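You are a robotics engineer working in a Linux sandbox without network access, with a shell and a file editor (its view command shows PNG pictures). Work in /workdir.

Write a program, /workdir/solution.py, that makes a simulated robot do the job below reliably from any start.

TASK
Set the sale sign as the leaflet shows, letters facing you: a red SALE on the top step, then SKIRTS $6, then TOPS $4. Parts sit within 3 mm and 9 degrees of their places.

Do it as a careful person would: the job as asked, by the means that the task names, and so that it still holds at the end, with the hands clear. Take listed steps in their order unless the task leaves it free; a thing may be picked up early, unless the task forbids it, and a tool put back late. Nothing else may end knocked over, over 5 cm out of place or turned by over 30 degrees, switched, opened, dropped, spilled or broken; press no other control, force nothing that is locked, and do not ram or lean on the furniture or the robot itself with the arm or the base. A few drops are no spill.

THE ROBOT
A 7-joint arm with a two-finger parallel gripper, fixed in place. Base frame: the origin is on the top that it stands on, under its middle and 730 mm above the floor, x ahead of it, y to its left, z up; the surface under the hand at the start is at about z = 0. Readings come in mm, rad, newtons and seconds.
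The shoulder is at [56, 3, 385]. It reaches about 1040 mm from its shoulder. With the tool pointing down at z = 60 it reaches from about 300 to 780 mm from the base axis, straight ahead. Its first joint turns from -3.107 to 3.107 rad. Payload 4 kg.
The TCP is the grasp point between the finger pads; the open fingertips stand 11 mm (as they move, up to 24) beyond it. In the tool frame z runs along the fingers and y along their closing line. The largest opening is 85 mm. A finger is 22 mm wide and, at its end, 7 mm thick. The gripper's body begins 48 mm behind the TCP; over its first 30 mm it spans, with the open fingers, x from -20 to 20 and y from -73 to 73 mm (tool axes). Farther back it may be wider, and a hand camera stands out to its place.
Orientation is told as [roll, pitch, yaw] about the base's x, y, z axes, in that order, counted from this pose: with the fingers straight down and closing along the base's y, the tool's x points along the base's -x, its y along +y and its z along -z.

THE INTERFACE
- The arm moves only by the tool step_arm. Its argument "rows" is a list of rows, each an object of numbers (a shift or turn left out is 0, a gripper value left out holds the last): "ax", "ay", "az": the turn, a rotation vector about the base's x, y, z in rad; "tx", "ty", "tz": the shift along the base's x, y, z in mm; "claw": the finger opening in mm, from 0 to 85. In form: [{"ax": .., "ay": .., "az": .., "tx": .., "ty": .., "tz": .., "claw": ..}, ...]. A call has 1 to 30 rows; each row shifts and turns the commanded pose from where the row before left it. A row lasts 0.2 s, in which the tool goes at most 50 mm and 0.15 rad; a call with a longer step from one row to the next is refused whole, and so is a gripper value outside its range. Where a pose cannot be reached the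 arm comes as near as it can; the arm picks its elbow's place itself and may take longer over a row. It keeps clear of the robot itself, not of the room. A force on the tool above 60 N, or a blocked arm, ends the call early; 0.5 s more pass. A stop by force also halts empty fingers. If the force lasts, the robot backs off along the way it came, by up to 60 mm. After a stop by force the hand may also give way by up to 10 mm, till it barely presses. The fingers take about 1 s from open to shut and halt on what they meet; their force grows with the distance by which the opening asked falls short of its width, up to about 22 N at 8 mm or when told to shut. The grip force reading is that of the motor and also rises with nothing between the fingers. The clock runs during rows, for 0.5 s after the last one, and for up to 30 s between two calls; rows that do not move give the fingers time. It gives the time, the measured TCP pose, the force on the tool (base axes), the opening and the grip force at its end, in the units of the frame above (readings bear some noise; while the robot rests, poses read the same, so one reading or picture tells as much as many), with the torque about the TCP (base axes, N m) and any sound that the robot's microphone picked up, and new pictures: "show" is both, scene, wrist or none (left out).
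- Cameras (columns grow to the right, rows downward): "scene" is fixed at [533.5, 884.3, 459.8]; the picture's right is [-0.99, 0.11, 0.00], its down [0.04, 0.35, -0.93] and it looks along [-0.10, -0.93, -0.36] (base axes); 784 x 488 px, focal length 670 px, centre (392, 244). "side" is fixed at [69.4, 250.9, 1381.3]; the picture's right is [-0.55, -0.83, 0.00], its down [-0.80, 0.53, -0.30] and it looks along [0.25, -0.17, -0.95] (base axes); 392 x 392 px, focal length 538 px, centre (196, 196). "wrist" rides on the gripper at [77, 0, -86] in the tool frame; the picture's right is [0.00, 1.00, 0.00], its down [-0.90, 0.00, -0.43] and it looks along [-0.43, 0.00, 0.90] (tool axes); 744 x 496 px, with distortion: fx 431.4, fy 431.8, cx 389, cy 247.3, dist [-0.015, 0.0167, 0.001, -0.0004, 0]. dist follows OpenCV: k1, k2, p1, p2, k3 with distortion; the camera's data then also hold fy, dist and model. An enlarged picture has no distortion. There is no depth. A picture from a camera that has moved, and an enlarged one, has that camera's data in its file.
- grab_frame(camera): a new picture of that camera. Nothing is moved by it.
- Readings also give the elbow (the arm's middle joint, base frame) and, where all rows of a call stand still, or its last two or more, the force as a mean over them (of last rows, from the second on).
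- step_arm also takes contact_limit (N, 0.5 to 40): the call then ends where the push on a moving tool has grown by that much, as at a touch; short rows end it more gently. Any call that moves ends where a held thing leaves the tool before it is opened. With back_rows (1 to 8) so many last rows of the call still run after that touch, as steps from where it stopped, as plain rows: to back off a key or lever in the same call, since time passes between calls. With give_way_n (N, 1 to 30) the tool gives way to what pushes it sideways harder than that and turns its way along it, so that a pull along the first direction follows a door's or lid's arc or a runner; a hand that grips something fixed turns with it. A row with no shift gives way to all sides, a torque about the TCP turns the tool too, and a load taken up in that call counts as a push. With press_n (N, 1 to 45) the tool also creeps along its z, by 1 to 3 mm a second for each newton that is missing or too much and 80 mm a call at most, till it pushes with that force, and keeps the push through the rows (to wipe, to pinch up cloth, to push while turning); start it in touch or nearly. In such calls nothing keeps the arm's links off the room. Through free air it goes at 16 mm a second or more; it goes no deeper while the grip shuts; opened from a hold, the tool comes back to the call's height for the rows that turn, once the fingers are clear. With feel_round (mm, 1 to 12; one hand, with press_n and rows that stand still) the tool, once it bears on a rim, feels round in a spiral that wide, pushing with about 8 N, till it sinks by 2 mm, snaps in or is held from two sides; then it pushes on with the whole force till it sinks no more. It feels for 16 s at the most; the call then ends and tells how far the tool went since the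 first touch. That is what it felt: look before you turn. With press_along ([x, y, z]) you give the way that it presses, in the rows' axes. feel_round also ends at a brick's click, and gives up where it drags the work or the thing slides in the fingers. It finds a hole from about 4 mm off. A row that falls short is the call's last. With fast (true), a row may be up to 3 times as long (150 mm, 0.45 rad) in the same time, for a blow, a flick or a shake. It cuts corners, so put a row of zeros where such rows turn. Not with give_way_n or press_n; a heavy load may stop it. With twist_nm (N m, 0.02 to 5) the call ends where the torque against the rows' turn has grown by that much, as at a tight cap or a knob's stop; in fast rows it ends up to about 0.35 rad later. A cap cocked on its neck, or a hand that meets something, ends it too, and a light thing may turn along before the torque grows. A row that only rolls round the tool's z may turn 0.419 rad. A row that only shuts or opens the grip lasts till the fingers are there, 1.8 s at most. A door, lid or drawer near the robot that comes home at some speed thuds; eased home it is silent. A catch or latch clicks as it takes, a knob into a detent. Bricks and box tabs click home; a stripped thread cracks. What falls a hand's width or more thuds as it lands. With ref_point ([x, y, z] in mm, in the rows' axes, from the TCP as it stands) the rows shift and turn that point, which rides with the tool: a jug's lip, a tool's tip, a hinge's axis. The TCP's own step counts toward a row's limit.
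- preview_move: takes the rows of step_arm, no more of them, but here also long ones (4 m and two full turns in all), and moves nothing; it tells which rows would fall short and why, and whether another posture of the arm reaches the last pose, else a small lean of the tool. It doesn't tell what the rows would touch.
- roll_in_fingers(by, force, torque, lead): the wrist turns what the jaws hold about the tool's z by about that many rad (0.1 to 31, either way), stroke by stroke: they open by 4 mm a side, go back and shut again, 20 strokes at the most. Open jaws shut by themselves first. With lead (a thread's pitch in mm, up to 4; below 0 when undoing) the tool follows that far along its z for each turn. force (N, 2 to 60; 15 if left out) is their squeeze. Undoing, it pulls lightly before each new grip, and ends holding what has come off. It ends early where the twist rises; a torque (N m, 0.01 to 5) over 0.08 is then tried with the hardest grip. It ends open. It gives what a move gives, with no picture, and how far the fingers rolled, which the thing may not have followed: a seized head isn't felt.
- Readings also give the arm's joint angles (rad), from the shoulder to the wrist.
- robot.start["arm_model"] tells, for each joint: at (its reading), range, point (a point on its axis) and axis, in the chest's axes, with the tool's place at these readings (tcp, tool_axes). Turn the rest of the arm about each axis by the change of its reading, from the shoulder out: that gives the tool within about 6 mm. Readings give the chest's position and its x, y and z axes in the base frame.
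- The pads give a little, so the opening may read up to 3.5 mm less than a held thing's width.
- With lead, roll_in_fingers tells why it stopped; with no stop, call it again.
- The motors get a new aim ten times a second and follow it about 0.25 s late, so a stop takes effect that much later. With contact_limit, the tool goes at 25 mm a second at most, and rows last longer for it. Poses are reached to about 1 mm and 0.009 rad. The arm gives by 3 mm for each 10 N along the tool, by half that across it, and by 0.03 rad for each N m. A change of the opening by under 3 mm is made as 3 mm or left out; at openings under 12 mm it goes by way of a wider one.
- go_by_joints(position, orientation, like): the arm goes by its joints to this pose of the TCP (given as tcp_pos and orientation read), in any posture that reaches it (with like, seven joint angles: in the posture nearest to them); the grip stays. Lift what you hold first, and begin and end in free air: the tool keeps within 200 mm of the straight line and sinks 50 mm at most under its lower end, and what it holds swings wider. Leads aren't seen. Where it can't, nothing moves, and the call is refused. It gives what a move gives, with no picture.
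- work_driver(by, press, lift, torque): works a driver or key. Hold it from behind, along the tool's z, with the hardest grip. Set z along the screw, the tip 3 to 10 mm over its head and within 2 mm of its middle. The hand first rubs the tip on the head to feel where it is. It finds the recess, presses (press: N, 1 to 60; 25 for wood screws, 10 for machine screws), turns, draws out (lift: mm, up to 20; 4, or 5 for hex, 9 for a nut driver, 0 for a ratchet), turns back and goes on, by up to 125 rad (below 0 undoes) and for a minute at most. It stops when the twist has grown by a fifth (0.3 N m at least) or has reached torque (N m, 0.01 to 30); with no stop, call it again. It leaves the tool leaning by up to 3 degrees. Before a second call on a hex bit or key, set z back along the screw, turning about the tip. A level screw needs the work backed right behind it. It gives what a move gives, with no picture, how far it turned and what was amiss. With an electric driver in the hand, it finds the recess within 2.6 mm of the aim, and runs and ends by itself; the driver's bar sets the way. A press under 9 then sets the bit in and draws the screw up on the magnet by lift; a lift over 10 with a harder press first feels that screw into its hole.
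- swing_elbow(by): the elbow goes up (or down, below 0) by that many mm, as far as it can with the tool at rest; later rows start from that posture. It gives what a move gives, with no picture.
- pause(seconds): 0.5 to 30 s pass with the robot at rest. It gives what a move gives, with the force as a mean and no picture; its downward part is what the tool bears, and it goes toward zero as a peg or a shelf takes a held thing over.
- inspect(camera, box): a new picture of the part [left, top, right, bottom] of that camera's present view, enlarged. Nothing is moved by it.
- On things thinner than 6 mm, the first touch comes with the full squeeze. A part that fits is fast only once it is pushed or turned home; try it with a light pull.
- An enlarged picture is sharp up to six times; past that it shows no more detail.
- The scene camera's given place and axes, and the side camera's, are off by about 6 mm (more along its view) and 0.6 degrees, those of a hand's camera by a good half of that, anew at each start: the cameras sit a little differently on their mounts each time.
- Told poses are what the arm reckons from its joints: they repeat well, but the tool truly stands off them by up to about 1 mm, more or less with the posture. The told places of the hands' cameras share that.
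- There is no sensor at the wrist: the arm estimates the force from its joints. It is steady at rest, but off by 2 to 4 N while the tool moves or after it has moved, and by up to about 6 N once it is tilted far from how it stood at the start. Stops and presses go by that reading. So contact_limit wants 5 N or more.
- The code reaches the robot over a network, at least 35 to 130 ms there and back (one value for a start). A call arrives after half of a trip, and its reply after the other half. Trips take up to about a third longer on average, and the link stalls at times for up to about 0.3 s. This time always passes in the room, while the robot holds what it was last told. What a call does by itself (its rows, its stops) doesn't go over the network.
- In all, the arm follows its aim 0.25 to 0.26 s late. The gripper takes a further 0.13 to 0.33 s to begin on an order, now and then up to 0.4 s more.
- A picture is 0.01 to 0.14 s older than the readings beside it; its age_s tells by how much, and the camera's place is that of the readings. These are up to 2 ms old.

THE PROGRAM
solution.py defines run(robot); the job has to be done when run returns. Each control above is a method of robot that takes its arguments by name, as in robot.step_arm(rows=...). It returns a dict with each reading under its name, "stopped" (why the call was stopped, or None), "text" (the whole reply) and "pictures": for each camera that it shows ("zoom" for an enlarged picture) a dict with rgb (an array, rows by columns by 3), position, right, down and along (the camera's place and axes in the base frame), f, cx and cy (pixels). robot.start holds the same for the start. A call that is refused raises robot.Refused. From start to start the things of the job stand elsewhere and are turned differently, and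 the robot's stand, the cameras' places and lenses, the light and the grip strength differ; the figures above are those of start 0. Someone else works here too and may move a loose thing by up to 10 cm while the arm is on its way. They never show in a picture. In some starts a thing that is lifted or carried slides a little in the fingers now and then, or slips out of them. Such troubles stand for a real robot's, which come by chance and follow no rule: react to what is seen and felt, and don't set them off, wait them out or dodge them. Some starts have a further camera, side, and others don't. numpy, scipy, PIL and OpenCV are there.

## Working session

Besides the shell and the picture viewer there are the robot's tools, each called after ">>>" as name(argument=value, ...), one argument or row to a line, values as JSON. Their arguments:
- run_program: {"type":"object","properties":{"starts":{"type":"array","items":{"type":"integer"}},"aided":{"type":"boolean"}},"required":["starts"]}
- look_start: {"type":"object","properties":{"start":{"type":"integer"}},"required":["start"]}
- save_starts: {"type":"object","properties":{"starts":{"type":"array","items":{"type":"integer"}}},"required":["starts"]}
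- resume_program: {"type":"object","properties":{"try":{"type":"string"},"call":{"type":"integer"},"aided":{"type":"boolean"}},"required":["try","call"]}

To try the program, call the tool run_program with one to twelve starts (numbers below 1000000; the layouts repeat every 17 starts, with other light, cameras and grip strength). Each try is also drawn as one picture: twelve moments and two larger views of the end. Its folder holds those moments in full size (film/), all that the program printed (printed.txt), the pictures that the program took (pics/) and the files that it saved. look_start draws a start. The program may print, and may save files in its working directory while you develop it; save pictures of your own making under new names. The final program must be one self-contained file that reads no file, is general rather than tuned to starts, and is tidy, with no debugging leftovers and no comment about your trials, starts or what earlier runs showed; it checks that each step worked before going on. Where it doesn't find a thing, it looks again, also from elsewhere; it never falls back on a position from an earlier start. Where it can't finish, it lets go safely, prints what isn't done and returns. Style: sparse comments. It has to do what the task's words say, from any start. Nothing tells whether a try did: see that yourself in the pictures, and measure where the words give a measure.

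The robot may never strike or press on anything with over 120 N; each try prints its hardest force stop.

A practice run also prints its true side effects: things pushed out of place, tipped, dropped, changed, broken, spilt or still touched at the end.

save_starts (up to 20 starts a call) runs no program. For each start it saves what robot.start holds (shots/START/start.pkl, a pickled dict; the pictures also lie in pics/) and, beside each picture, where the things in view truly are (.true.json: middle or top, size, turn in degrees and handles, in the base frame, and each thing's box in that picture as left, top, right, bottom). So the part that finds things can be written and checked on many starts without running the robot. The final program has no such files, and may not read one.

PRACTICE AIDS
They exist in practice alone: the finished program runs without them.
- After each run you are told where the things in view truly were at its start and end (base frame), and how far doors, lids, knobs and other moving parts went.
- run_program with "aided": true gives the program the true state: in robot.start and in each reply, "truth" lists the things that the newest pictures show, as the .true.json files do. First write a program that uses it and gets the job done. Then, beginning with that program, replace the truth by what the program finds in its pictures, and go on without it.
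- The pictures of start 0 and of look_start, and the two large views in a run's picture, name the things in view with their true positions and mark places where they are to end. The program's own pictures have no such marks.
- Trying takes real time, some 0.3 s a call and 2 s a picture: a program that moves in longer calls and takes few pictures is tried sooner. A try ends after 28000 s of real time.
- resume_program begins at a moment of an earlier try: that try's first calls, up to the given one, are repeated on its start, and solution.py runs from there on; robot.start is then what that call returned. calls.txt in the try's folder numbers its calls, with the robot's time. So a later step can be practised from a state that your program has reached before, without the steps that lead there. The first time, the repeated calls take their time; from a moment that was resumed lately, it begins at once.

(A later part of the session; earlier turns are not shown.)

```bash
cd /workdir && sed -n 1,520p solution.py
```

```text
"""Sets the sale sign: reads the tiles in the racks and stands them in the slots of the stepped block."""
import itertools
from collections import Counter
from contextlib import suppress
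from dataclasses import dataclass

import cv2
import numpy as np
from scipy.spatial.transform import Rotation

# The sign, top step first: (colour, glyph, step, mm to the right of the block's middle).
SIGN = ([("red", g, 0, 37 * k - 55.5) for k, g in enumerate("SALE")]
        + [("white", g, 1, 37 * k - 146) for k, g in enumerate("SKIRTS")]
        + [("yellow", "$", 1, 109), ("yellow", "6", 1, 146)]
        + [("white", g, 2, 37 * k - 146) for k, g in enumerate("TOPS")]
        + [("yellow", "$", 2, 109), ("yellow", "4", 2, 146)])
STEPS = ("top", "middle", "lowest")

# Sizes in mm. In the frame of a tile or a holder x runs to the reader's right, y away from the reader.
TILE = np.array([32.0, 8.0, 44.0])
SLOT = np.array([33.5, 9.5, 11.0])
UP = np.array([0.0, 0.0, 1.0])
DOWNWARD = np.diag([-1.0, 1.0, -1.0])


class Trouble(Exception):
    """Something that ends the job."""


class Setback(Trouble):
    """Something that another go may mend."""


class Blocked(Setback):
    pass


class Slipped(Setback):
    pass


def rot(vector):
    return Rotation.from_rotvec(np.asarray(vector, float)).as_matrix()


def rotvec(matrix):
    return Rotation.from_matrix(matrix).as_rotvec()


def spin(axis, angle):
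    """Rotation about a unit axis, for one angle or an array of them."""
    x, y, z = axis
    k = np.array([[0, -z, y], [z, 0, -x], [-y, x, 0]], float)
    a = np.asarray(angle, float)[..., None, None]
    return np.eye(3) + np.sin(a) * k + (1 - np.cos(a)) * (k @ k)


def rx(angle):
    return spin((1, 0, 0), angle)


def ry(angle):
    return spin((0, 1, 0), angle)


def rz(angle):
    return spin((0, 0, 1), angle)


def unit(v):
    return v / np.maximum(np.linalg.norm(v, axis=-1, keepdims=True), 1e-9)


def wrap(angle):
    return (angle + np.pi) % (2 * np.pi) - np.pi


def pose(p=(0, 0, 0), R=None):
    p = np.asarray(p, float)
    R = np.eye(3) if R is None else R
    T = np.zeros(np.broadcast_shapes(p.shape[:-1], R.shape[:-2]) + (4, 4))
    T[..., :3, :3], T[..., :3, 3], T[..., 3, 3] = R, p, 1
    return T


def inv(T):
    return np.linalg.inv(T)


def apply(T, points):
    return np.asarray(points, float) @ np.swapaxes(T[..., :3, :3], -1, -2) + (
        T[..., None, :3, 3] if T.ndim > 2 else T[:3, 3])


def shifted(T, shift):
    return pose(shift) @ T


def nudged(T, step):
    """T shifted by step[:3] and turned by step[3:], both in its own axes."""
    return T @ pose(step[:3], rot(step[3:]))


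def bearing(v):
    return np.arctan2(v[1], v[0])


def heading(T):
    return bearing(T[:3, 0])


def box_distance(points, low, high):
    d = np.maximum(np.asarray(low, float) - points, points - np.asarray(high, float))
    return np.linalg.norm(np.maximum(d, 0), axis=-1) + np.minimum(d.max(-1), 0)


# Balls that cover the hand: x, y, z in the tool frame and radius.
HAND = np.array([[0, 0, -250, 42], [0, 0, -200, 42], [0, 0, -150, 42], [0, 0, -100, 42], [55, 25, -165, 30],
                 [55, -25, -165, 30], [82, 0, -97, 20], [-52, 0, -100, 28], [0, 48, -62, 18], [0, -48, -62, 18],
                 [0, 22, -28, 20], [0, -22, -28, 20], [0, 0, 8, 22]], float)
MAST = np.array([-59.0, 160.0])
LEAFLET = 135.0
FAR = 5000.0


class Arm:
    """Kinematics, and postures and paths that keep clear of the shelf, the walls and the robot's stand."""

    def __init__(self, start):
        model = start["arm_model"]
        chest = pose(start["chest position"], np.array(start["chest axes"], float).T)
        self.zero = np.array(model["at"])
        self.limits = np.array(model["range"])
        self.points = apply(chest, model["point"])
        self.axes = unit(np.array(model["axis"]) @ chest[:3, :3].T)
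        self.tool = chest @ pose(model["tcp"], Rotation.from_matrix(np.array(model["tool_axes"]).T).as_matrix())
        self.shoulder = np.array([*self.points[0, :2], self.points[1, 2]])
        self.upper = np.linalg.norm(self.points[3] - self.points[1])
        self.fore = np.linalg.norm(self.points[5] - self.points[3])
        self.hand = np.linalg.norm(self.tool[:3, 3] - self.points[5])
        self.bench, self.leaflet = None, LEAFLET

    def forward(self, q):
        q = np.atleast_2d(q)
        T = pose(np.zeros((len(q), 3)))
        points, axes = [], []
        for k in range(7):
            points.append(T[:, :3, :3] @ self.points[k] + T[:, :3, 3])
            axes.append(T[:, :3, :3] @ self.axes[k])
            R = spin(self.axes[k], q[:, k] - self.zero[k])
            T = T @ pose(self.points[k] - R @ self.points[k], R)
        return T @ self.tool, np.stack(points, 1), np.stack(axes, 1)

    def follow(self, q, T, rounds=4):
        """The joints nearest to q that give the poses T, and whether they do."""
        q = np.array(np.atleast_2d(q))
        for k in range(rounds + 1):
            now, points, axes = self.forward(q)
            miss = np.hstack([(T[..., :3, 3] - now[:, :3, 3]) / 300,
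                              rotvec(T[..., :3, :3] @ now[:, :3, :3].transpose(0, 2, 1))])
            if k < rounds:
                J = np.concatenate([np.cross(axes, now[:, None, :3, 3] - points) / 300, axes], 2)
                step = J @ np.linalg.solve(J.transpose(0, 2, 1) @ J + 1e-5 * np.eye(6), miss[..., None])
                q += np.clip(step[..., 0], -0.3, 0.3)
        inside = np.all((q > self.limits[:, 0] + 0.02) & (q < self.limits[:, 1] - 0.02), 1)
        return q, inside & (q[:, 3] > 0.25) & (np.abs(miss).max(1) < 2e-3)

    def inverse(self, T, elbow_height):
        """Joints with the elbow swung to the left, down to the given height."""
        wrist = T[:, :3, 3] - self.hand * T[:, :3, 2] - self.shoulder
        d = np.linalg.norm(wrist, axis=1, keepdims=True)
        n = wrist / d
        a = np.clip((self.upper ** 2 - self.fore ** 2 + d * d) / (2 * d), 0, self.upper - 1)
        radius = np.sqrt(self.upper ** 2 - a * a)
        left = unit(np.cross(UP, n))
        up = np.cross(n, left)
        c = np.clip((elbow_height[:, None] - self.shoulder[2] - a * n[:, 2:]) / (radius * up[:, 2:] + 1e-9), -1, 1)
        elbow = a * n + radius * (c * up + np.sqrt(1 - c * c) * left)

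        def polar(v):
            return np.arctan2(v[:, 1], v[:, 0]), np.arctan2(np.hypot(v[:, 0], v[:, 1]), v[:, 2])

        q1, q2 = polar(elbow)
        R = rz(q1) @ ry(q2)
        q3, q4 = polar(np.einsum("nji,nj->ni", R, wrist - elbow))
        R = R @ rz(q3) @ ry(q4)
        q5, q6 = polar(np.einsum("nji,nj->ni", R, T[:, :3, 2]))
        R = R @ rz(q5) @ ry(q6)
        q7, _ = polar(np.einsum("nji,nj->ni", R, -T[:, :3, 0]))
        return self.follow(np.stack([q1, q2, -q3, q4, -q5, q6, -q7], 1), T)

    def on_bench(self, points):
        """Points in the bench's frame. Until that is known, its back may be anywhere ahead or to the right."""
        if self.bench is not None:
            return apply(inv(self.bench), points)
        out = ((points - self.shoulder) @ rz(np.linspace(-0.9, 0.1, 5))[:, :, 0].T).max(-1)
        return np.stack([0 * out, out - 240, points[..., 2]], -1)

    def gaps(self, q, floor=None):
        """Gaps between the arm and each thing around it, the leaflet last; below floor the bench counts as filled."""
        T, points, axes = self.forward(q)
        t = np.linspace(0, 1, 7)[None, 1:, None]
        upper = points[:, 1:2] + t * (points[:, 3:4] - points[:, 1:2])
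        fore = points[:, 3:4] + t * (points[:, 5:6] - points[:, 3:4])
        elbow = points[:, 3:4] + np.array([[-20], [20]]) * axes[:, 3:4]
        balls = np.concatenate([upper, elbow, fore, apply(T, HAND[:, :3])], 1)
        radii = np.r_[50, 50, 50, 50, 52, 52, 52, 52, 52, 46, 46, 44, 44, 52, HAND[:, 3]]
        mast = np.linalg.norm(balls[..., :2] - MAST, axis=-1) - 35
        column = np.hypot(np.linalg.norm(balls[..., :2] - self.shoulder[:2], axis=-1),
                          np.maximum(balls[..., 2] - self.shoulder[2], 0)) - 55
        column[:, :6] = FAR
        along, rest = unit(points[:, 3:4] - points[:, 1:2]), balls - points[:, 1:2]
        itself = np.linalg.norm(rest - along * np.clip((rest * along).sum(2, keepdims=True), 0, self.upper), axis=2) - 62
        itself[:, :14] = FAR
        gaps = [mast, column, itself, box_distance(balls, (-90, -115, 0), (120, 215, 106)) + 12, balls[..., 2] + 25,
                box_distance(balls, (-90, 110, 760), (15, 210, 860))]
        if floor is not None:
            gaps.append(balls[..., 2] - floor + 15)
        b = self.on_bench(balls)
        leaflet = np.maximum((self.leaflet + 0.6 * b[..., 2] - b[..., 1]) / 1.17,
                             box_distance(b, (-230, 0, 0), (260, FAR, 265)))
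        gaps += [box_distance(b, (-FAR, -65, 605), (FAR, FAR, FAR)), 360 - b[..., 1], 690 - b[..., 0], leaflet + 10]
        return (np.array(gaps) - radii).min(2).T

    def room(self, q):
        return self.gaps(q).min(1)

    def postures(self, routes):
        """For each route, a row of poses, the roomiest joints to begin it with and the least room along it."""
        extra = np.array([0, -45, -100, 45, 100, 180, 240])
        many = np.repeat(routes, len(extra), 0)
        first, ok = self.inverse(many[:, 0], np.minimum(430 + 0.55 * many[:, 0, 2, 3], 525) + np.tile(extra, len(routes)))
        ok &= (np.abs(first[:, 5]) < 1.86) & (np.abs(first[:, 0]) < bearing(MAST - self.shoulder[:2]))
        q, room = first.copy(), np.where(ok, self.room(first), -FAR)
        for k in range(1, many.shape[1]):
            live = room > -20
            if live.any():
                q[live], ok = self.follow(q[live], many[live, k])
                room[live] = np.minimum(room[live], np.where(ok, self.room(q[live]), -FAR))
        room = room.reshape(len(routes), -1)
        best = np.argmax(np.minimum(room, 25) - np.abs(extra) / 50, 1)
        rows = np.arange(len(routes))
        return first.reshape(len(routes), -1, 7)[rows, best], room[rows, best]

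    def path(self, a, b, floor, seed=0):
        """Joint waypoints from a to b. Shoulder and wrist change sides with the upper arm upright, clear of the shelf."""
        if a[1] * b[1] > 0 and a[5] > 0:
            return self.leg(a, b, floor, seed)

        def hubs(way):
            sides = [way if q[1] > 0 else np.clip(way + 2.9 * np.sign(q[0]), -2.9, 2.9) for q in (a, b)]
            return np.array([[q1, 0, q1 - way, 2.35, 0, np.pi - 2.35, b[6]] for q1 in sides])

        left = np.pi / 2 if self.bench is None else heading(self.bench) + np.pi
        ways = wrap(left - np.radians(np.arange(0, 45, 3)))
        first, second = max(map(hubs, ways), key=lambda h: min(self.room(h).min(), 25) - abs(h[0, 0] - h[0, 2] - ways[4]))
        flip = [np.r_[first[:4], 2.8 * np.sign(a[4]), -0.6, first[6]]] if a[5] < 0 else []
        entry, *turn = flip + [first, second]
        return self.leg(a, entry, floor, seed) + turn + self.leg(second, b, floor, seed)

    def leg(self, a, b, floor, seed):
        """Bends the straight way through a few waypoints until it has room, by the cross-entropy method."""
        ends, side = np.array([a, b]), np.sign(a[5])
        at_ends = self.gaps(ends, floor)
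        rng = np.random.default_rng(seed)

        def lack(ways, count):
            t = np.linspace(0, 1, count)[:, None]
            line = (ways[:, :-1, None] * (1 - t) + ways[:, 1:, None] * t).reshape(-1, 7)
            away = np.abs(line[:, None] - ends).max(2, keepdims=True)
            need = np.minimum(22, (at_ends - 2 + np.maximum(25, -at_ends) * away).min(1))
            return np.maximum(need - self.gaps(line, floor), 0).max(1).reshape(len(ways), -1)

        def complete(vias):
            q = vias.reshape(-1, 7).copy()
            down = -(rz(q[:, 0]) @ ry(q[:, 1]) @ rz(-q[:, 2]) @ ry(q[:, 3]))[:, 2]
            q[:, 4], q[:, 5] = -np.arctan2(side * down[:, 1], side * down[:, 0]), side * np.arccos(down[:, 2])
            q = np.clip(q, self.limits[:, 0] + 0.08, self.limits[:, 1] - 0.08).reshape(vias.shape)
            return np.concatenate([np.tile(a, (len(q), 1, 1)), q, np.tile(b, (len(q), 1, 1))], 1)

        best = ends, lack(ends[None], 60).max() + (100 if seed else 0)
        for count, spread in ((1, 0.15), (2, 0.4), (2, 0.9), (3, 0.6), (3, 1.0), (3, 1.0)):
            if best[1] < 3:
                break
            mean = np.linspace(a, b, count + 2)[1:-1]
            width = spread * np.tile([1, 0.6, 1, 0.6, 0, 0, 0], (count, 1))
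            for _ in range(6 * count + 2):
                vias = rng.normal(mean, width, (60 * count, count, 7))
                ways = complete(vias)
                short = lack(ways, 12)
                length = np.linalg.norm(np.diff(ways, axis=1)[..., :6], axis=2).sum(1)
                order = np.argsort(short.max(1) + 2 * short.mean(1) + 3 * length)[:8 * count]
                mean, width = vias[order].mean(0), 0.4 * width + 0.7 * vias[order].std(0)
                worst = lack(ways[order[:1]], 40).max()
                if worst < best[1]:
                    best = ways[order[0]], worst
                if best[1] < 1:
                    break
        if best[1] > 10:
            raise Blocked("no clear way for the arm")
        return list(best[0][1:])


def camera_pose(picture):
    axes = np.array([picture[k] for k in ("right", "down", "along")], float).T
    return pose(picture["position"], Rotation.from_matrix(axes).as_matrix())


class View:
    """A picture with its camera; hand holds the boxes of the gripper that hide a part of it."""

    def __init__(self, picture, offset=(0, 0, 0), hand=()):
        self.pose = shifted(camera_pose(picture), offset)
        self.eye = self.pose[:3, 3]
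        self.focal = np.array([picture["f"], picture.get("fy") or picture["f"]])
        self.centre = np.array([picture["cx"], picture["cy"]])
        self.rgb = np.asarray(picture["rgb"], np.float32)
        if picture.get("dist") is not None:
            lens = np.vstack([np.c_[np.diag(self.focal), self.centre], UP])
            self.rgb = cv2.undistort(self.rgb, lens, np.array(picture["dist"], float))
        self.size = np.array(self.rgb.shape[1::-1])
        self.hand = list(hand)
        log = np.log(cv2.GaussianBlur(self.rgb, (0, 0), 0.8) + 4)
        self.tone = np.dstack([log[..., 1], log[..., 0] - log[..., 1], log[..., 1] - log[..., 2]])
        some = self.tone[::4, ::4].reshape(-1, 3)
        some = some[(some[:, 0] > np.median(some[:, 0])) & (some[:, 0] < np.log(250))]
        self.tone -= np.median(some[np.argsort(np.abs(some[:, 1:] - 0.05).sum(1))[:len(some) // 3 + 1]], 0)

    def pixels(self, points):
        p = (points - self.eye) @ self.pose[:3, :3]
        return p[..., :2] / np.maximum(p[..., 2:], 1) * self.focal + self.centre

    def frames(self, uv, margin=4):
        return np.all((uv > margin) & (uv < self.size - 1 - margin), -1)

    def sees(self, points, boxes=()):
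        """Whether points are in the picture and behind none of the boxes, each given as (pose, low, high)."""
        clear = self.frames(self.pixels(points))
        for T, low, high in self.hand + list(boxes):
            start, end = apply(inv(T), self.eye), apply(inv(T), points + 0.6 * unit(self.eye - points))
            t = (np.array([low, high]) - start) / (end - start + 1e-9)[..., None, :]
            clear &= t.min(-2).max(-1) > np.minimum(t.max(-2).min(-1), 1)
        return clear

    def sample(self, image, uv):
        flat = np.clip(uv, -9, 9999).reshape(len(uv), -1, 2).astype(np.float32)
        return cv2.remap(image, flat, None, cv2.INTER_LINEAR, borderMode=cv2.BORDER_REPLICATE).reshape(
            uv.shape[:-1] + image.shape[2:])


def line(a, b, piece, signed=False):
    """Pieces of an edge as rows of (middle, half length, signed). A signed edge is brighter on its left."""
    a, b = np.array(a, float), np.array(b, float)
    n = max(1, int(round(np.linalg.norm(b - a) / piece)))
    return np.c_[a + (np.arange(n)[:, None] + 0.5) / n * (b - a), np.tile([*(b - a) * 0.3 / n, signed], (n, 1))]


def rim(low, high, z, pieces, signed=False):
    corners = [(low[0], low[1], z), (low[0], high[1], z), (high[0], high[1], z), (high[0], low[1], z)]
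    return np.vstack([line(corners[k - 1], corners[k], pieces[k % 2], signed) for k in range(4)])


def carried(T, edges):
    return np.c_[apply(T, edges[:, :3]), edges[:, 3:6] @ T[:3, :3].T, edges[:, 6]]


def across(view, edges):
    """The ends of edge pieces in the picture, and their normals there."""
    a, b = view.pixels(edges[:, :3] - edges[:, 3:6]), view.pixels(edges[:, :3] + edges[:, 3:6])
    return a, b, unit((b - a)[:, ::-1] * (1, -1))


def contrast(slope, signed):
    return np.where(signed > 0, slope.mean(-1), np.linalg.norm(slope, axis=-1) / 1.5)


def trace(view, edges, reach):
    """The best step in the picture within reach px of each edge piece: place, normal and strength."""
    a, b, normal = across(view, edges)
    offsets = np.arange(-reach - 1, reach + 1.1, 0.5)
    along = a[:, None] + np.linspace(0, 1, 5)[:, None] * (b - a)[:, None]
    profile = view.sample(view.rgb, along[:, :, None] + offsets[:, None] * normal[:, None, None]).mean(1)
    slope = contrast(profile[:, 2:] - profile[:, :-2], edges[:, 6:]) / (profile.mean((1, 2))[:, None] + 15)
    peak = (slope[:, 1:-1] >= slope[:, :-2]) & (slope[:, 1:-1] >= slope[:, 2:])
    worth = peak * slope[:, 1:-1] * (1 - 0.6 * (offsets[2:-2] / reach) ** 2)
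    rows, k = np.arange(len(edges)), worth.argmax(1)
    left, top, right = (slope[rows, k + j] for j in range(3))
    shift = offsets[k + 2] + np.clip(0.25 * (right - left) / np.maximum(2 * top - left - right, 1e-6), -0.25, 0.25)
    return (a + b) / 2 + shift[:, None] * normal, normal, peak[rows, k] * top


def fit(view, edges, T, spread, reaches=(6, 3, 2)):
    """Moves T, by about spread at most, till the edges lie on the picture's; tells which of them do."""
    if len(edges) < 3:
        return T, np.zeros(len(edges), bool)
    step, prior = np.zeros(6), np.diag(np.asarray(spread, float) ** -2)
    probes = np.diag([0.1] * 3 + [0.001] * 3)
    for reach in reaches:
        found, normal, strength = trace(view, carried(nudged(T, step), edges), reach)

        def miss(x):
            return ((view.pixels(apply(nudged(T, x), edges[:, :3])) - found) * normal).sum(1)

        for scale in (0.8, 0.4, 0.25):
            r = miss(step)
            J = np.array([(miss(step + d) - r) / d.sum() for d in probes])
            weight = np.clip(strength / 0.05, 0, 1) ** 2 / (1 + (r / (scale * reach)) ** 2) ** 2
            step = step - np.linalg.solve(J * weight @ J.T + prior, J * weight @ r + prior @ step)
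    return nudged(T, step), (np.abs(miss(step)) < 1) & (strength > 0.02)


def comb(view, edges, poses, blur):
    """For each of many like poses, how well the edges meet steps in the blurred picture."""
    image = cv2.GaussianBlur(np.log(view.rgb + 15), (0, 0), blur)
    slopes = np.dstack(np.gradient(image, axis=(1, 0))) * blur
    normal = across(view, carried(poses[len(poses) // 2], edges))[2].astype(np.float32)
    uv = view.pixels(apply(poses, edges[:, :3]))
    u, v = np.moveaxis(np.clip(uv + 0.5, 0, view.size - 1).astype(int), -1, 0)
    slope = slopes[v, u]
    slope = slope[..., :3] * normal[:, :1] + slope[..., 3:] * normal[:, 1:]
    return (np.tanh(contrast(slope, edges[:, 6]) / 0.06) * view.frames(uv)).mean(1)


def grid(*axes):
    return np.stack(np.meshgrid(*axes, indexing="ij"), -1).reshape(-1, len(axes))


def span(reach, step):
    return np.arange(-(reach // step), reach // step + 1) * step


def finger_tip(opening):
    return np.sqrt(57 ** 2 - (opening / 2 - 6) ** 2) - 33


def hand_boxes(tool, opening):
    y, z = opening / 2, finger_tip(opening)
    return [(tool, (-13, y - 1, z - 42), (13, y + 20, z + 2)), (tool, (-13, -y - 20, z - 42), (13, 1 - y, z + 2)),
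            (tool, (-20, -80, -70), (20, 80, z - 37))]


def camera_offset(view, tool, opening):
    """How far the hand camera truly is from its told place, in tool axes, found from the finger pads."""
    edges, tip = [], finger_tip(opening) - 2.9
    for side in (-1, 1):
        face, inner, outer = side * (opening / 2 + np.array([0, 1.3, 6.35]))
        edges += [line(*[(11, inner, tip), (11, inner, tip - 35)][::side], 5, True),
                  line(*[(11, outer, tip - 35), (11, outer, tip - 12)][::side], 5, True),
                  line((11, inner, tip), (11, outer, tip), 1.7), line((11, inner, tip - 35), (11, outer, tip - 35), 1.7),
                  line((-11, face, tip - 4), (-11, face, tip - 28), 6)]
    edges = np.vstack(edges)
    poses = tool @ pose(grid(span(10, 0.6), span(9, 0.6), span(16, 0.6)))
    marks = comb(view, edges, poses, 1.5)
    T, good = fit(view, edges, poses[marks.argmax()], [2] * 3 + [0.003] * 3, (3, 2, 2))
    return -apply(inv(tool), apply(T, (0, 0, 10))) + (0, 0, 10), good.mean()


# The tiles' typeface: 18 rows of 16 cells, each 1.4 mm square, centred 29.3 mm above the foot.
GLYPHS = {
    "$": "0000018007e01ff01d301d001d000f8007f001f801b819381db81ff80ff0018001000000",
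    "3": "000007e00ff01e781c380038003800f003e001f000780038003c3c3c1e781ff807e00000",
    "4": "000000f001f001f003f0077006700e700c70187038703dfc3ffc3ffc0070007000700000",
    "5": "00001ff81ff01c001c001c001dc01ff01ff80838003c003c003c3c381ff81ff007e00000",
    "6": "000003e00ff00c301c00180018003ff03ff83c383c381c3c1c381c381f780ff007e00000",
    "A": "000003c007e007e007e00ff00e700e701e781c381ffc3ffc3ffc381e781e700e700e0000",
    "C": "000003f00ff81e3c380e7800700070007000700070007000780e3c0e1f3c0ff807e00000",
    "E": "00007ffc7ffe7ffc7800780078007c007ffc7ffc7fe878007800780078007ffe7ffe0000",
    "I": "0000038003800380038003c003c003c003c003c003c003c003c003c003c003c003c00000",
    "K": "000060187038707070e071c073807f807f807bc071e070e070f07078703c701e000e0000",
    "L": "180038003c003c003c003c003c003c003c003c003c00380038003c003e003ffc3ffc0060",
    "N": "0000380c780c7c0c7e0c7e0c770c730c738c71cc71cc70ec70fe707e707e703e201c0000",
    "O": "000000000ff01ff8381c780e700e700e700e700e700e700e381e3c3c1ff80ff000000000",
    "P": "00003ff03ff8783c781e780e781e781e783c7ff87ff07800780078007800780078000000",
    "R": "00003fc07ff8783c701c700e700e701c7e387ff07bf0707070787038701c701e300c0000",
    "S": "00000ff01ff8383c381c38003c003f801ff003fc003c001e101e781e3c3c3ffc0ff00000",
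    "T": "00007ffe7ffe03c003c003c003c003c003c003c003c003c003c003c003c003c003c00000",
}


def stencil(code):
    cells = np.unpackbits(np.frombuffer(bytes.fromhex(code), np.uint8)).reshape(18, 16).astype(np.float32)
    return cv2.GaussianBlur(np.pad(np.kron(cells, np.ones((2, 2), np.float32)), ((0, 0), (2, 2))), (0, 0), 1.1)


STENCILS = {glyph: stencil(code) for glyph, code in GLYPHS.items()}


def colour_of(view, points):
    _, red, yellow = np.median(view.sample(view.tone, view.pixels(points)[None])[0], 0)
    return "red" if red > 0.55 else "yellow" if yellow > 0.42 else "white"


def read_face(view, T, tile=None):
    """The tile whose foot is at T as (colour, glyph), and how well its face matches that, or the given tile."""
    colour = tile[0] if tile else colour_of(view, apply(T, grid(span(10, 2), span(2, 1), [TILE[2]])))
    face = grid(29.3 - span(14.7, 0.7), span(14.7, 0.7), [-TILE[1] / 2])[:, [1, 2, 0]]
    side = int(len(face) ** 0.5)
    ink = np.log(view.sample(view.rgb, view.pixels(apply(T, face)).reshape(side, side, 2))[..., 1] + 60)
    ink = cv2.morphologyEx(ink if colour == "red" else -ink, cv2.MORPH_TOPHAT, np.ones((11, 15)))
    mark, glyph = max((cv2.matchTemplate(ink, STENCILS[g], cv2.TM_CCOEFF_NORMED).max(), g)
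                      for g in (tile[1] if tile else STENCILS))
    return (colour, glyph), mark


TILE_BOX = (-TILE[0] / 2, -TILE[1] / 2, 0), (TILE[0] / 2, TILE[1] / 2, TILE[2])
UNREAD = ("unread", "tile")


def ramp(x, low, high):
    return np.clip((x - low) / (high - low), 0, 1)


def level(T):
    return pose((*T[:2, 3], 0), rz(heading(T)))


class Holder:
    """The block or a rack: decks as (low corner, high corner), slots by the middle of their mouth."""

    def __init__(self, name, decks, slots, tile=None):
```

```bash
cd /workdir && sed -n 520,1010p solution.py
```

```text
    def __init__(self, name, decks, slots, tile=None):
        self.name, self.decks, self.slots = name, np.array(decks, float), np.array(slots, float)
        self.tiles = [tile] * len(slots)
        self.low, self.high = self.decks[:, 0].min(0), self.decks[:, 1].max(0)
        self.pose = None

    def seat(self, k):
        """The pose of a tile's foot in slot k, in the holder's frame."""
        return pose(self.slots[k] - UP * SLOT[2])

    def corners(self):
        return apply(self.pose, grid(*zip(self.low, self.high)))

    def boxes(self, T):
        filled = [(T @ self.seat(k), *TILE_BOX) for k, tile in enumerate(self.tiles) if tile]
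        return [(T, low, high) for low, high in self.decks] + filled

    def slot_edges(self, k, filled):
        mouth = self.slots[k]
        size, z = (TILE, mouth[2] + TILE[2] - SLOT[2]) if filled else (SLOT, mouth[2])
        return rim(mouth - size / 2, mouth + size / 2, z, (8, 4), not filled)

    def edges(self, view, T):
        """The edges that show with the holder at T."""
        edges = np.vstack([rim(low, high, high[2], (16, 10)) for low, high in self.decks]
                          + [self.slot_edges(k, tile) for k, tile in enumerate(self.tiles)])
        return edges[view.sees(apply(T, edges[:, :3]), self.boxes(T))]

    def shows(self, view, T, k, filled):
        """The share of the edges of a tile's top, or of an empty slot, that the picture has at slot k."""
        edges = carried(T, self.slot_edges(k, filled))
        edges = edges[view.frames(view.pixels(edges[:, :3])) & view.sees(edges[:, :3] + 2 * unit(view.eye - edges[:, :3]))]
        if len(edges) < 4:
            return 0.0
        play = 1 + 1.2 * view.focal[0] / np.linalg.norm(edges[0, :3] - view.eye)
        return np.mean(trace(view, edges, play)[2] > 0.035)

    def wood(self, view):
        light, red, yellow = np.moveaxis(view.tone, -1, 0)
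        pale = ramp((yellow - red) / 0.09 + (light + 0.7) / 0.4, -0.8, 0.8)
        wood = ramp(red, 0.06, 0.15) * ramp(2 * red - yellow, -0.1, 0.05)
        return wood * np.where(red > 0.55, self.name != "block", 1 - pale if self.name == "block" else pale)

    def patches(self, view, centre, reach, count):
        """Places and turns at which the holder's outline best covers wood of its colour."""
        wood, xs = self.wood(view).astype(np.float32), span(reach + 200, 5)
        maps = []
        for z in (0, 0.7 * self.high[2], self.high[2]):
            points = (grid(xs, xs, [z]) + (*centre[:2], 0)).reshape(len(xs), len(xs), 3)
            maps.append(view.sample(wood, view.pixels(points)) * view.sees(points))
        cell, yaws = grid(span(215, 5), span(215, 5), [1]), np.radians(np.arange(0, 180, 4))
        marks = []
        for yaw in yaws:
            gap = box_distance(cell @ rz(yaw), (*self.low[:2], -FAR), (*self.high[:2], FAR)).reshape(87, 87)
            inner, ring = (gap < 0) * np.where(gap > -25, 1, 0.4), (gap > 4) & (gap < 24)
            marks.append(cv2.filter2D(maps[1], -1, inner / inner.sum())
                         - cv2.filter2D(np.minimum(maps[0], maps[2]), -1, 0.5 * ring / ring.sum()))
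        turn, mark, found = np.argmax(marks, 0), np.max(marks, 0), []
        x, y = np.meshgrid(xs, xs, indexing="ij")
        mark[np.hypot(x, y) > reach] = -1
        for _ in range(count):
            at = np.unravel_index(mark.argmax(), mark.shape)
            found.append((mark[at], pose((centre[0] + x[at], centre[1] + y[at], 0), rz(yaws[turn[at]]))))
            mark[np.hypot(x - x[at], y - y[at]) < 150] = -1
        return found

    def settle(self, view, T, reach, turn):
        """Fits the holder's edges near T; gives the pose and the share of them met, along or across it."""
        edges = self.edges(view, T)
        if len(edges) < 12:
            return T, 0.0
        if reach:
            step = max(1.0, reach / 8)
            x, y, yaw = grid(span(reach, step), span(reach, step), span(turn, step / self.high[0])).T
            poses = T @ pose(np.c_[x, y, 0 * x], rz(yaw))
            blur = max(1.0, 0.5 * step * view.focal[0] / np.linalg.norm(T[:3, 3] - view.eye))
            T = poses[comb(view, edges[::1 + len(edges) // 250], poses, blur).argmax()]
        spread = (20, 20, 1.5 if view.hand else 12, 0.006, 0.006, 0.1) if reach else (1.5, 1.5, 1, 0.003, 0.003, 0.005)
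        for reaches in ((6, 4), (3, 2)):
            edges = self.edges(view, T)
            T, good = fit(view, edges, T, spread, reaches)
        crease = (np.cross(UP, edges[:, 3:6]) * (apply(inv(T), view.eye) - edges[:, :3])).sum(1) > 0
        due, lengthwise = good | ~crease | (edges[:, 6] > 0), edges[:, 3] != 0
        return T, min((good[part].sum() + 1) / (due[part].sum() + 2) for part in (lengthwise, ~lengthwise))

    def search(self, view, centre, reach, known):
        """The best fit within reach of a place; turned much as before if the turn is known, else any way."""
        fits = [(self.pose, 0.0)]
        turns = np.arange(0, 2 * np.pi, np.pi if self.name == "block" else np.pi / 2)
        for mark, T in self.patches(view, centre, reach, 2):
            off = np.abs(wrap(heading(T) + turns - heading(self.pose)))
            if mark > 0.15:
                fits += [self.settle(view, T @ pose(R=rz(turn)), 16, 0.1) for turn in turns[np.argsort(off)[:2 - known]]]
        return max(fits, key=lambda f: f[1])


def sign_block():
    decks = [((-175, 25 - 50 * k, 0), (175, 75 - 50 * k, 56 - 20 * k)) for k in range(3)]
    return Holder("block", decks, [(x, 50 - 50 * k, 56 - 20 * k) for _, _, k, x in SIGN])


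def tile_rack(name):
    slots = [(43 * (column - 1.5), 58 * row, 16) for row in (-1, 0, 1) for column in range(4)]
    return Holder(name, [((-90, -87, 0), (90, 87, 16))], slots, UNREAD)


MOUNT = pose((77, 0, -86.3), np.array([(0, 1, 0), (-0.90283, 0, -0.43), (-0.43, 0, 0.90283)]).T)
CARRY = 165.0
FLOOR = 115.0
HEADROOM = 293.0


class Hand:
    """Moves the tool and takes its pictures. aim is the commanded pose, tool the measured one."""

    def __init__(self, robot):
        self.robot, self.arm = robot, Arm(robot.start)
        self.offset, self.bias, self.holding = np.zeros(3), np.zeros(3), False
        self.note(robot.start)
        self.aim = self.tool

    def note(self, reply):
        self.reply, self.q, self.opening = reply, np.array(reply["joint angles"]), reply["grip_width"]
        self.tool = pose(reply["tcp_pos"], Rotation.from_euler("xyz", reply["orientation"]).as_matrix() @ DOWNWARD)
        self.picture = (reply.get("pictures") or {}).get("wrist")
        if self.picture:
            self.bias = (MOUNT @ inv(camera_pose(self.picture)) @ self.tool)[:3, 3]
        if reply["stopped"]:
            self.aim = self.tool
        if self.holding and (self.opening < 4 or "left the tool" in str(reply["stopped"])):
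            self.holding = False
            raise Slipped("the tile slipped out")
        return not reply["stopped"]

    def look(self):
        if self.picture is None:
            self.picture = self.robot.grab_frame(camera="wrist")["pictures"]["wrist"]
        self.tool = camera_pose(self.picture) @ inv(MOUNT) @ pose(self.bias)
        return View(self.picture, self.tool[:3, :3] @ (self.bias + self.offset), hand_boxes(self.tool, self.opening))

    def rows(self, route, step=40.0):
        rows = []
        for A, B in zip([self.aim, *route], route):
            move = np.r_[B[:3, 3] - A[:3, 3], rotvec(B[:3, :3] @ A[:3, :3].T)]
            n = int(max(np.linalg.norm(move[:3]) / step, np.linalg.norm(move[3:]) / 0.12)) + 1
            rows += [dict(zip(("tx", "ty", "tz", "ax", "ay", "az"), (move / n).tolist())) for _ in range(n)]
        return rows

    def glide(self, *route, step=40.0, claw=None, **options):
        """Straight through the poses; false if stopped."""
        rows = self.rows(route, step)
        if claw is not None:
            rows[0]["claw"] = claw
        self.aim = route[-1]
        return all(self.note(self.robot.step_arm(rows=rows[k:k + 30], **options)) for k in range(0, len(rows), 30))

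    def grip(self, claw):
        self.holding = False
        self.note(self.robot.step_arm(rows=[{"claw": claw}]))

    def clasp(self, width):
        """Shuts the fingers on something of that width, or opens them again."""
        before = self.opening
        self.grip(0)
        if not -4 < self.opening - width < 3:
            self.grip(before)
            raise Setback("the fingers missed the tile")
        self.holding = True

    def go_over(self, tool):
        """Goes to the gate above a pose, in a posture from which the arm gets down to it; gives the gate."""
        gate, q, room = (x[0] for x in approaches(self.arm, tool[None]))
        if room > 0 and self.travel(q):
            preview = self.robot.preview_move(rows=self.rows([shifted(tool, UP * LIFT), tool], 20))
            if "every row is in reach" in preview["text"].lower():
                return gate
        raise Blocked("the place is out of reach")

    def emerge(self):
        """Leaves the leaflet, whose edge may be between the open fingers: up over its top, then toward the shoulder."""
        arm, rng = self.arm, np.random.default_rng(0)
        for _ in range(12):
            if arm.gaps(self.q)[0, -1] > 50:
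                return
            T = arm.forward(self.q)[0][0]
            rise = min(HEADROOM - T[2, 3], 22)
            step = UP * rise if rise > 3 else 25 * unit((arm.shoulder - T[:3, 3]) * (1, 1, 0))
            goals = shifted(T, step) @ pose(R=rz(rng.normal(0, 0.04, 300)))
            q, ok = arm.follow(self.q + rng.normal(0, 0.05, (300, 7)), goals)
            cost = (arm.forward(q)[1][:, 3, 2] / 10 - np.minimum(arm.gaps(q), 22).sum(1)
                    + 30 * np.abs(q - self.q).max(1) + FAR * ~ok)
            if not ok.any() or not self.swing(q[cost.argmin()]):
                return

    def travel(self, goal):
        """Goes to the given joint angles along a planned path; false if there is none."""
        for seed in range(3):
            try:
                return all(self.swing(q) for q in self.arm.path(self.q, goal, FLOOR, seed))
            except (self.robot.Refused, Blocked):
                pass
        return False

    def swing(self, goal):
        """Straight in joint space, in parts so short that the robot finds no cause for a way of its own."""
        start = self.q
        for parts in range(int(np.abs(goal - start).max() / 1.6) + 1, 12):
            line = np.linspace(start, goal, 8 * parts + 1)
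            z = self.arm.forward(line)[0][:, 2, 3]
            if np.all(np.minimum(z[:-1:8], z[8::8]) - z[:-1].reshape(parts, 8).min(1) < 25):
                break
        for q in line[8::8]:
            T = self.arm.forward(q)[0][0]
            turn = Rotation.from_matrix(T[:3, :3] @ DOWNWARD).as_euler("xyz")
            reply = self.robot.go_by_joints(position=T[:3, 3].tolist(), orientation=turn.tolist(), like=q.tolist())
            self.aim = T
            if not self.note(reply):
                return False
        return True

    def vantage(self, points, seed, front=None):
        """Goes where the camera has all the points in view and, with front, looks at upright faces turned that way."""
        rng, n = np.random.default_rng(seed), 20000
        R = rot(rng.normal(0, 0.25, (n, 3)) * (1, 1, 0)) @ rz(rng.uniform(-np.pi, np.pi, n)) @ DOWNWARD
        ray = np.c_[rng.uniform(-0.5, 0.5, n), rng.uniform(-0.35, -0.1, n), np.ones(n)] * rng.uniform(180, 420, (n, 1))
        T = pose(points.mean(0) - (R @ apply(MOUNT, ray)[..., None])[..., 0], R)
        eye = T @ MOUNT
        seen = apply(inv(eye), points)
        x, y = seen[..., 0] / seen[..., 2], seen[..., 1] / seen[..., 2]
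        cost = ray[:, 2] / 100 + 3 * (1 + R[:, 2, 2]) + 30 * np.maximum.reduce([np.abs(x) - 0.78, -0.53 - y, y - 0.08, 0 * x]).max(1)
        if front is not None:
            back = unit(eye[:, None, :3, 3] - points)
            slant = np.arctan2(back @ front, back[..., 2])
            cost += 20 * np.maximum.reduce([0.4 - back @ front, slant - 0.85, 0 * slant]).max(1)
        cost += FAR * (T[:, 2, 3] < CARRY) + rng.uniform(0, min(seed, 2), n)
        some = np.argsort(cost)[:400]
        q, room = self.arm.postures(T[some, None])
        cost = cost[some] + 0.3 * np.abs(q - self.q).max(1) + FAR * (room < 25)
        for k in np.argsort(cost)[:5]:
            if cost[k] < FAR and self.travel(q[k]):
                return self.look()
        return None


def grasp(lean, side):
    """The tool in the frame of a tile's foot: leaning in the tile's plane, the camera on its right (side 1) or left."""
    R = ry(np.radians(lean)) @ rz(np.pi * (side > 0)) @ DOWNWARD
    return pose(UP * (TILE[2] - 11) - 12 * R[:, 2], R)


STYLES = np.array([(lean, side) for side in (1, -1) for lean in range(-44, 45, 4) if lean * side < 33])
GRASPS = np.array([grasp(*style) for style in STYLES])
LIFT = 55.0
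AJAR = 24.0


def choose(*rooms):
    """Given the room that each grasp has at some slots, the cost and the number of the best grasp for all of them."""
    (lean, side), room = STYLES.T, np.min(rooms, 0)
    cost = 0.3 * np.abs(lean) + 4 * (lean * side < 0) + (side < 0) - np.minimum(room, 18) + FAR * (room < 6)
    return cost.min(), int(cost.argmin())


def approaches(arm, tools):
    """For each tool pose at a slot: the gate above it, the joints there and the room on the way down."""
    outward = tools[:, :3, 3] - arm.hand * tools[:, :3, 2] - arm.shoulder
    outward = unit(outward * (1, 1, 0))
    routes = []
    for k in (0, 35, 70):
        gate = shifted(tools, k * outward + UP * np.maximum(CARRY - tools[:, 2:3, 3], LIFT + 20))
        lift = shifted(tools, UP * LIFT)
        routes.append(np.stack([gate, (gate + lift) / 2, lift, (lift + tools) / 2, tools], 1))
    routes = np.stack(routes, 1)
    q, room = arm.postures(routes.reshape(-1, 5, 4, 4))
    room = room.reshape(-1, 3)
    rows, best = np.arange(len(tools)), np.argmax(np.minimum(room, 20) - [0, 2, 4], 1)
    return routes[rows, best, 0], q.reshape(-1, 3, 7)[rows, best], room[rows, best]


def held_edges(view, T):
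    """The edges of a tile at T that show when it is seen edge on."""
    x, y, z = TILE / (2, 2, 1) * (np.sign(apply(inv(T), view.eye)[0]), 1, 1)
    edges = [line((u, -y, w), (u, y, w), 1.6)[1:-1] for u, w in ((x, 1), (x, z), (-x, z))]
    for v in (-y, y):
        edges += [line((x, v, 0), (x, v, z), 5), line((x, v, z), (-x, v, z), 5)]
    return np.vstack(edges)


def tile_marks():
    """Points on a centred tile's edges and faces, with the outward normals of the two faces that each lies on."""
    marks = []
    for a, b, c in ((0, 1, 2), (1, 2, 0), (2, 0, 1)):
        A, B, C = np.eye(3)[[a, b, c]]
        count = int(TILE[a] / 10) + 1
        for t, u, v in grid((np.arange(count) + 0.5) / count - 0.5, (-1, 1), (-1, 1)):
            marks.append([TILE * (t * A + u * B / 2 + v * C / 2), u * B, v * C])
        for t, u, v in grid((-1, 1), *[span(TILE[k] / 3, TILE[k] / 3) if k != 1 else [0] for k in (b, c)]):
            marks.append([t * TILE * A / 2 + u * B + v * C, t * A, t * A])
    return np.array(marks, np.float32).transpose(1, 0, 2)


POINTS, FIRST, SECOND = tile_marks()
ALONG = np.cross(FIRST, SECOND)
ON_EDGE = ALONG.any(1)
SIDES = rot(np.pi / 2 * np.array([(0, 0, 0), (0, 1, 0), (1, 0, 0), (0, -1, 0), (-1, 0, 0), (0, 2, 0)]))
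FOOT = pose(-UP * TILE[2] / 2)
PLAY = 10.0


def render(view, boxes):
    """For each pixel, the depth of the nearest box or of the bench, and a number for the face there."""
    w, h = view.size
    rays = np.c_[(grid(range(h), range(w))[:, ::-1] - view.centre) / view.focal, np.ones(w * h)]
    rays = (rays @ view.pose[:3, :3].T).reshape(h, w, 3)
    depth, face = view.eye[2] / np.maximum(-rays[..., 2], 0.1), np.zeros((h, w), np.float32)
    for n, (T, low, high) in enumerate(boxes):
        uv = view.pixels(apply(T, grid(*zip(low, high))))
        (left, top), (right, bottom) = np.clip([uv.min(0), uv.max(0) + 2], 0, view.size).astype(int)
        part = np.s_[top:bottom, left:right]
        t = (np.array([low, high]) - apply(inv(T), view.eye)) / (rays[part] @ T[:3, :3] + 1e-9)[..., None, :]
        near = t.min(-2)
        hit = (near.max(-1) > 0) & (near.max(-1) < np.minimum(t.max(-2).min(-1), depth[part]))
        depth[part][hit], face[part][hit] = near.max(-1)[hit], 3 * n + 3 + near.argmax(-1)[hit]
    return depth, face


class Clues:
    """What a picture shows beyond the holders and their tiles: other edges, and a tile's colour."""

    def __init__(self, view, holders, colour):
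        self.view, self.boxes, mouths = view, [], []
        for holder in holders:
            T, share = holder.settle(view, holder.pose, 0, 0)
            T = T if share > 0.4 else holder.pose
            self.boxes += holder.boxes(T)
            mouths += [(T @ pose(slot), SLOT * (-0.5, -0.5, 0), SLOT * (0.5, 0.5, 0.01)) for slot in holder.slots]
        depth, face = render(view, mouths + self.boxes + view.hand)
        self.depth = cv2.erode(depth.astype(np.float32), np.ones((3, 3))) + 4
        self.depth[[0, -1]] = self.depth[:, [0, -1]] = 0
        known = cv2.morphologyEx(face, cv2.MORPH_GRADIENT, np.ones((5, 5))) > 0
        image = cv2.GaussianBlur(np.log(view.rgb + 15), (0, 0), 0.8) * 1000
        dx, dy = np.gradient(image, axis=(1, 0))
        edge = cv2.Canny(dx.astype(np.int16), dy.astype(np.int16), 15, 35, L2gradient=True) > 0
        angle = np.arctan2((2 * dx * dy).sum(2), (dx * dx - dy * dy).sum(2)) + np.pi
        maps = [edge & ~known & (np.abs(wrap(angle - k * np.pi / 6)) < 0.5) for k in range(12)]
        light, red, yellow = np.moveaxis(view.tone, -1, 0)
        maps.append({"red": red > 0.55, "yellow": (yellow - red > 0.33) & (yellow > 0.42),
                     "white": (red < 0.11) & (yellow < 0.2) & (light > -0.6)}[colour])
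        self.gaps = np.array([cv2.distanceTransform(np.uint8(~m), cv2.DIST_L2, 3) for m in maps])
        self.known, self.white = known, colour == "white"

    def worth(self, poses, play):
        """The evidence for a tile centred at each of the poses, give or take play mm."""
        view = self.view
        local = (inv(view.pose) @ poses).astype(np.float32)
        R, centre = local[:, :3, :3], local[:, :3, 3]
        x, y, z = np.moveaxis(R @ POINTS.T + centre[..., None], 1, 0)
        dx, dy, dz = np.moveaxis(R @ ALONG.T, 1, 0)
        z = np.maximum(z, 20)
        x, y = x / z, y / z
        u = np.clip(x * view.focal[0] + view.centre[0] + 0.5, 0, view.size[0] - 1).astype(int)
        v = np.clip(y * view.focal[1] + view.centre[1] + 0.5, 0, view.size[1] - 1).astype(int)
        dx, dy = dx - x * dz, dy - y * dz
        layer = np.where(ON_EDGE, np.rint(np.arctan2(dy, dx) * 12 / np.pi).astype(int) % 12, 12)
        met = 1 / (1 + (self.gaps[layer, v, u] / (0.7 + play * view.focal[0] / z)) ** 2)
        back = -unit(np.einsum("nji,nj->ni", R, centre))
        first, second = back @ FIRST.T, back @ SECOND.T
        weight = ramp(np.maximum(first, second), 0.03, 0.3) * (z < self.depth[v, u])
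        outline = np.minimum(first, second) < 0.05
        edges = np.hypot(dx, dy) * np.where(outline, met - 0.4, 0.5 * met - 0.12) * np.where(self.known[v, u], 0.3, 1)
        upward = ramp(poses[:, 2, :3] @ FIRST.T, 0.5, 0.9) if self.white else 0.7
        return (weight * np.where(ON_EDGE, edges, upward * (met - 0.85))).sum(1)


class Ground:
    """The height of the holders and their tiles over the bench, in cells of 1 mm."""

    def __init__(self, holders):
        heights = np.zeros((2000, 2000), np.uint8)
        for holder in holders:
            hollows = [(holder.pose @ holder.seat(k), SLOT * (-0.5, -0.5, 0), SLOT * (0.5, 0.5, 0))
                       for k, tile in enumerate(holder.tiles) if not tile]
            for T, low, high in holder.boxes(holder.pose) + hollows:
                top = apply(T, grid(*zip(low, high))[[1, 3, 7, 5]])
                cv2.fillConvexPoly(heights, np.int32(16 * (top[:, 1::-1] + 1000)), top[0, 2], shift=4)
        self.maps = {grow: cv2.dilate(heights, cv2.getStructuringElement(cv2.MORPH_ELLIPSE, (2 * grow + 1,) * 2))
                     for grow in (1, 4, 12)}
        self.maps[-2] = cv2.erode(heights, np.ones((5, 5)))

    def gaps(self, points, grow):
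        cell = np.clip(points[..., :2] + 1000.5, 0, 1999).astype(int)
        return points[..., 2] - self.maps[grow][cell[..., 0], cell[..., 1]]


def evidence(clues, poses, play=0.7):
    """What several pictures agree on counts for more than what one of them shows."""
    marks = np.array([clue.worth(poses, play) for clue in clues])
    return (marks - 0.5 * np.maximum(marks - 3, 0)).sum(0)


def find_stray(clues, ground, bench, centre, reach):
    """Poses of a loose tile's middle that explain the pictures, some way apart and the best first."""
    rng = np.random.default_rng(len(clues))

    def worth(poses, play):
        gaps = ground.gaps(apply(poses, POINTS), -2)
        _, y, z = apply(inv(bench), poses[:, :3, 3]).T
        fault = 0.5 * np.clip(-gaps - 2, 0, 4).sum(1) + np.maximum(gaps.min(1) - 4, 0)
        return evidence(clues, poses, play) - fault - np.maximum(y - LEAFLET - 0.3 * z, 0) ** 2 / 500

    def scatter(seeds, spread, n=5000):
        tilt = rng.normal(0, 0.5, (n, 3)) * (rng.random((n, 1)) < 0.5)
        poses = pose(rng.choice(seeds[:, :3, 3], n) + rng.uniform(-spread, spread, (n, 3)),
                     rz(rng.uniform(0, np.pi, n)) @ rot(tilt) @ rng.choice(SIDES[:3], n))
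        poses[:, 2, 3] -= ground.gaps(apply(poses, POINTS), -2).min(1)
        return poses, worth(poses, 3.5)

    def best(poses, marks, count, cell):
        poses = poses[np.argsort(-marks)]
        kinds = np.c_[poses[:, :2, 3], 30 * np.abs(poses[:, :3, 1])] // cell
        return poses[np.sort(np.unique(kinds, axis=0, return_index=True)[1])[:count]]

    poses = pose(centre[None])
    for spread, count, cell in ((reach, 60, 20), (15, 60, 20), (8, 1500, 3)):
        poses = best(*map(np.concatenate, zip(*[scatter(poses, spread) for _ in range(12)])), count, cell)
    for play, rounds, count in ((3, 15, 500), (2, 30, 150), (1.2, 60, 40), (0.7, 120, 40)):
        marks = worth(poses, play)
        for _ in range(rounds):
            step = rng.normal(0, play, (len(poses), 6)) * rng.integers(0, 2, (len(poses), 6)) * rng.uniform(0.3, 1.5)
            moved = poses @ pose(step[:, :3], rot(step[:, 3:] / 15))
            new = worth(moved, play)
            poses[new > marks], marks = moved[new > marks], np.maximum(new, marks)
        poses = best(poses, marks, count, 3)
    near = np.linalg.norm(poses[:, None, :3, 3] - poses[:, :3, 3], axis=2) < 25
    return poses[~np.tril(near, -1).any(1)]


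def at_rest(T, ground):
    """A tile's pose, set level on its support if it is nearly so."""
    up = T[:3, np.abs(T[2, :3]).argmax()]
    turn = np.cross(up * np.sign(up[2]), UP)
    level = pose(T[:3, 3], rot(turn) @ T[:3, :3])
    gap = ground.gaps(apply(level, POINTS), -2).min()
    return shifted(level, -gap * UP) if np.linalg.norm(turn) < 0.09 and abs(gap) < 4 else T


def right_way(T, stray, clues):
    """Of the four poses that a plain box has at T, the one that fits the glyph, and whether that is sure."""
    readings = []
    for flip in ((1, 1, 1), (-1, 1, -1), (1, -1, -1), (-1, -1, 1)):
        turned = T @ pose(R=np.diag(flip))
        face = apply(turned, grid(span(10, 5), [-TILE[1] / 2 - 1], span(10, 5) + 7))
        marks = [read_face(clue.view, turned @ FOOT, stray.tile)[1] for clue in clues
                 if unit(face[0] - clue.view.eye) @ turned[:3, 1] > 0.3 and clue.view.sees(face, clue.boxes).mean() > 0.7]
        as_left = stray.pose is not None and np.trace(turned[:3, :3].T @ stray.pose[:3, :3]) > 2.5
        readings.append((max(marks, default=0.6) + 0.01 * turned[2, 2] + as_left * (0.15 if stray.read else 0.03), turned))
    mark, T = max(readings, key=lambda reading: reading[0])
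    return T, mark > 0.7


def finger_points(opening):
    points = np.vstack([grid(span(11, 5.5), (0, 7), np.linspace(-37, 0, 7)),
                        grid(span(8, 8), [13.5], np.linspace(-43, -6.5, 7)),
                        grid(span(14, 7), span(16, 8) + 16, (-55, -42)),
                        grid(span(20, 10), span(20, 10) + 22, (-75, -60))]) + (0, opening / 2, finger_tip(opening))
    return np.vstack([points, points * (1, -1, 1)])


BODY = (HAND[2:10, None, :3] + HAND[2:10, None, 3:] * unit(grid(*[(-1, 0, 1)] * 3))).reshape(-1, 3)


def way_up(tools):
    """The steepest direction that lies between the fingers."""
    across = tools[..., :3, 1]
    return unit(UP - across[..., 2:] * across)


def tightness(ground, tools, width):
    """0 where the fingers have ample room to come down and shut on that width, 1 where scant, FAR where none."""
    fingers = np.vstack([finger_points(width), finger_points(width + PLAY)])
    points = apply(tools, fingers)
    points = np.concatenate([points + rise * way_up(tools)[:, None] for rise in (0, 15, 30)], 1)
    clear = (ground.gaps(points, 1).min(1) > 1.2) & (ground.gaps(apply(tools, BODY), 12).min(1) > 5)
    return np.where(clear & (tools[:, 2, 2] < -0.68), ground.gaps(points, 4).min(1) < 1.2, FAR)


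def regrips(T, ground):
    """Ways to take up a loose tile and set it down nearer to upright, best first: (tool on the tile, width, rest)."""
    ways = []
    for a, b, c in ((0, 1, 2), (1, 2, 0), (2, 0, 1)):
        A, B, C = np.eye(3)[[a, b, c]]
```

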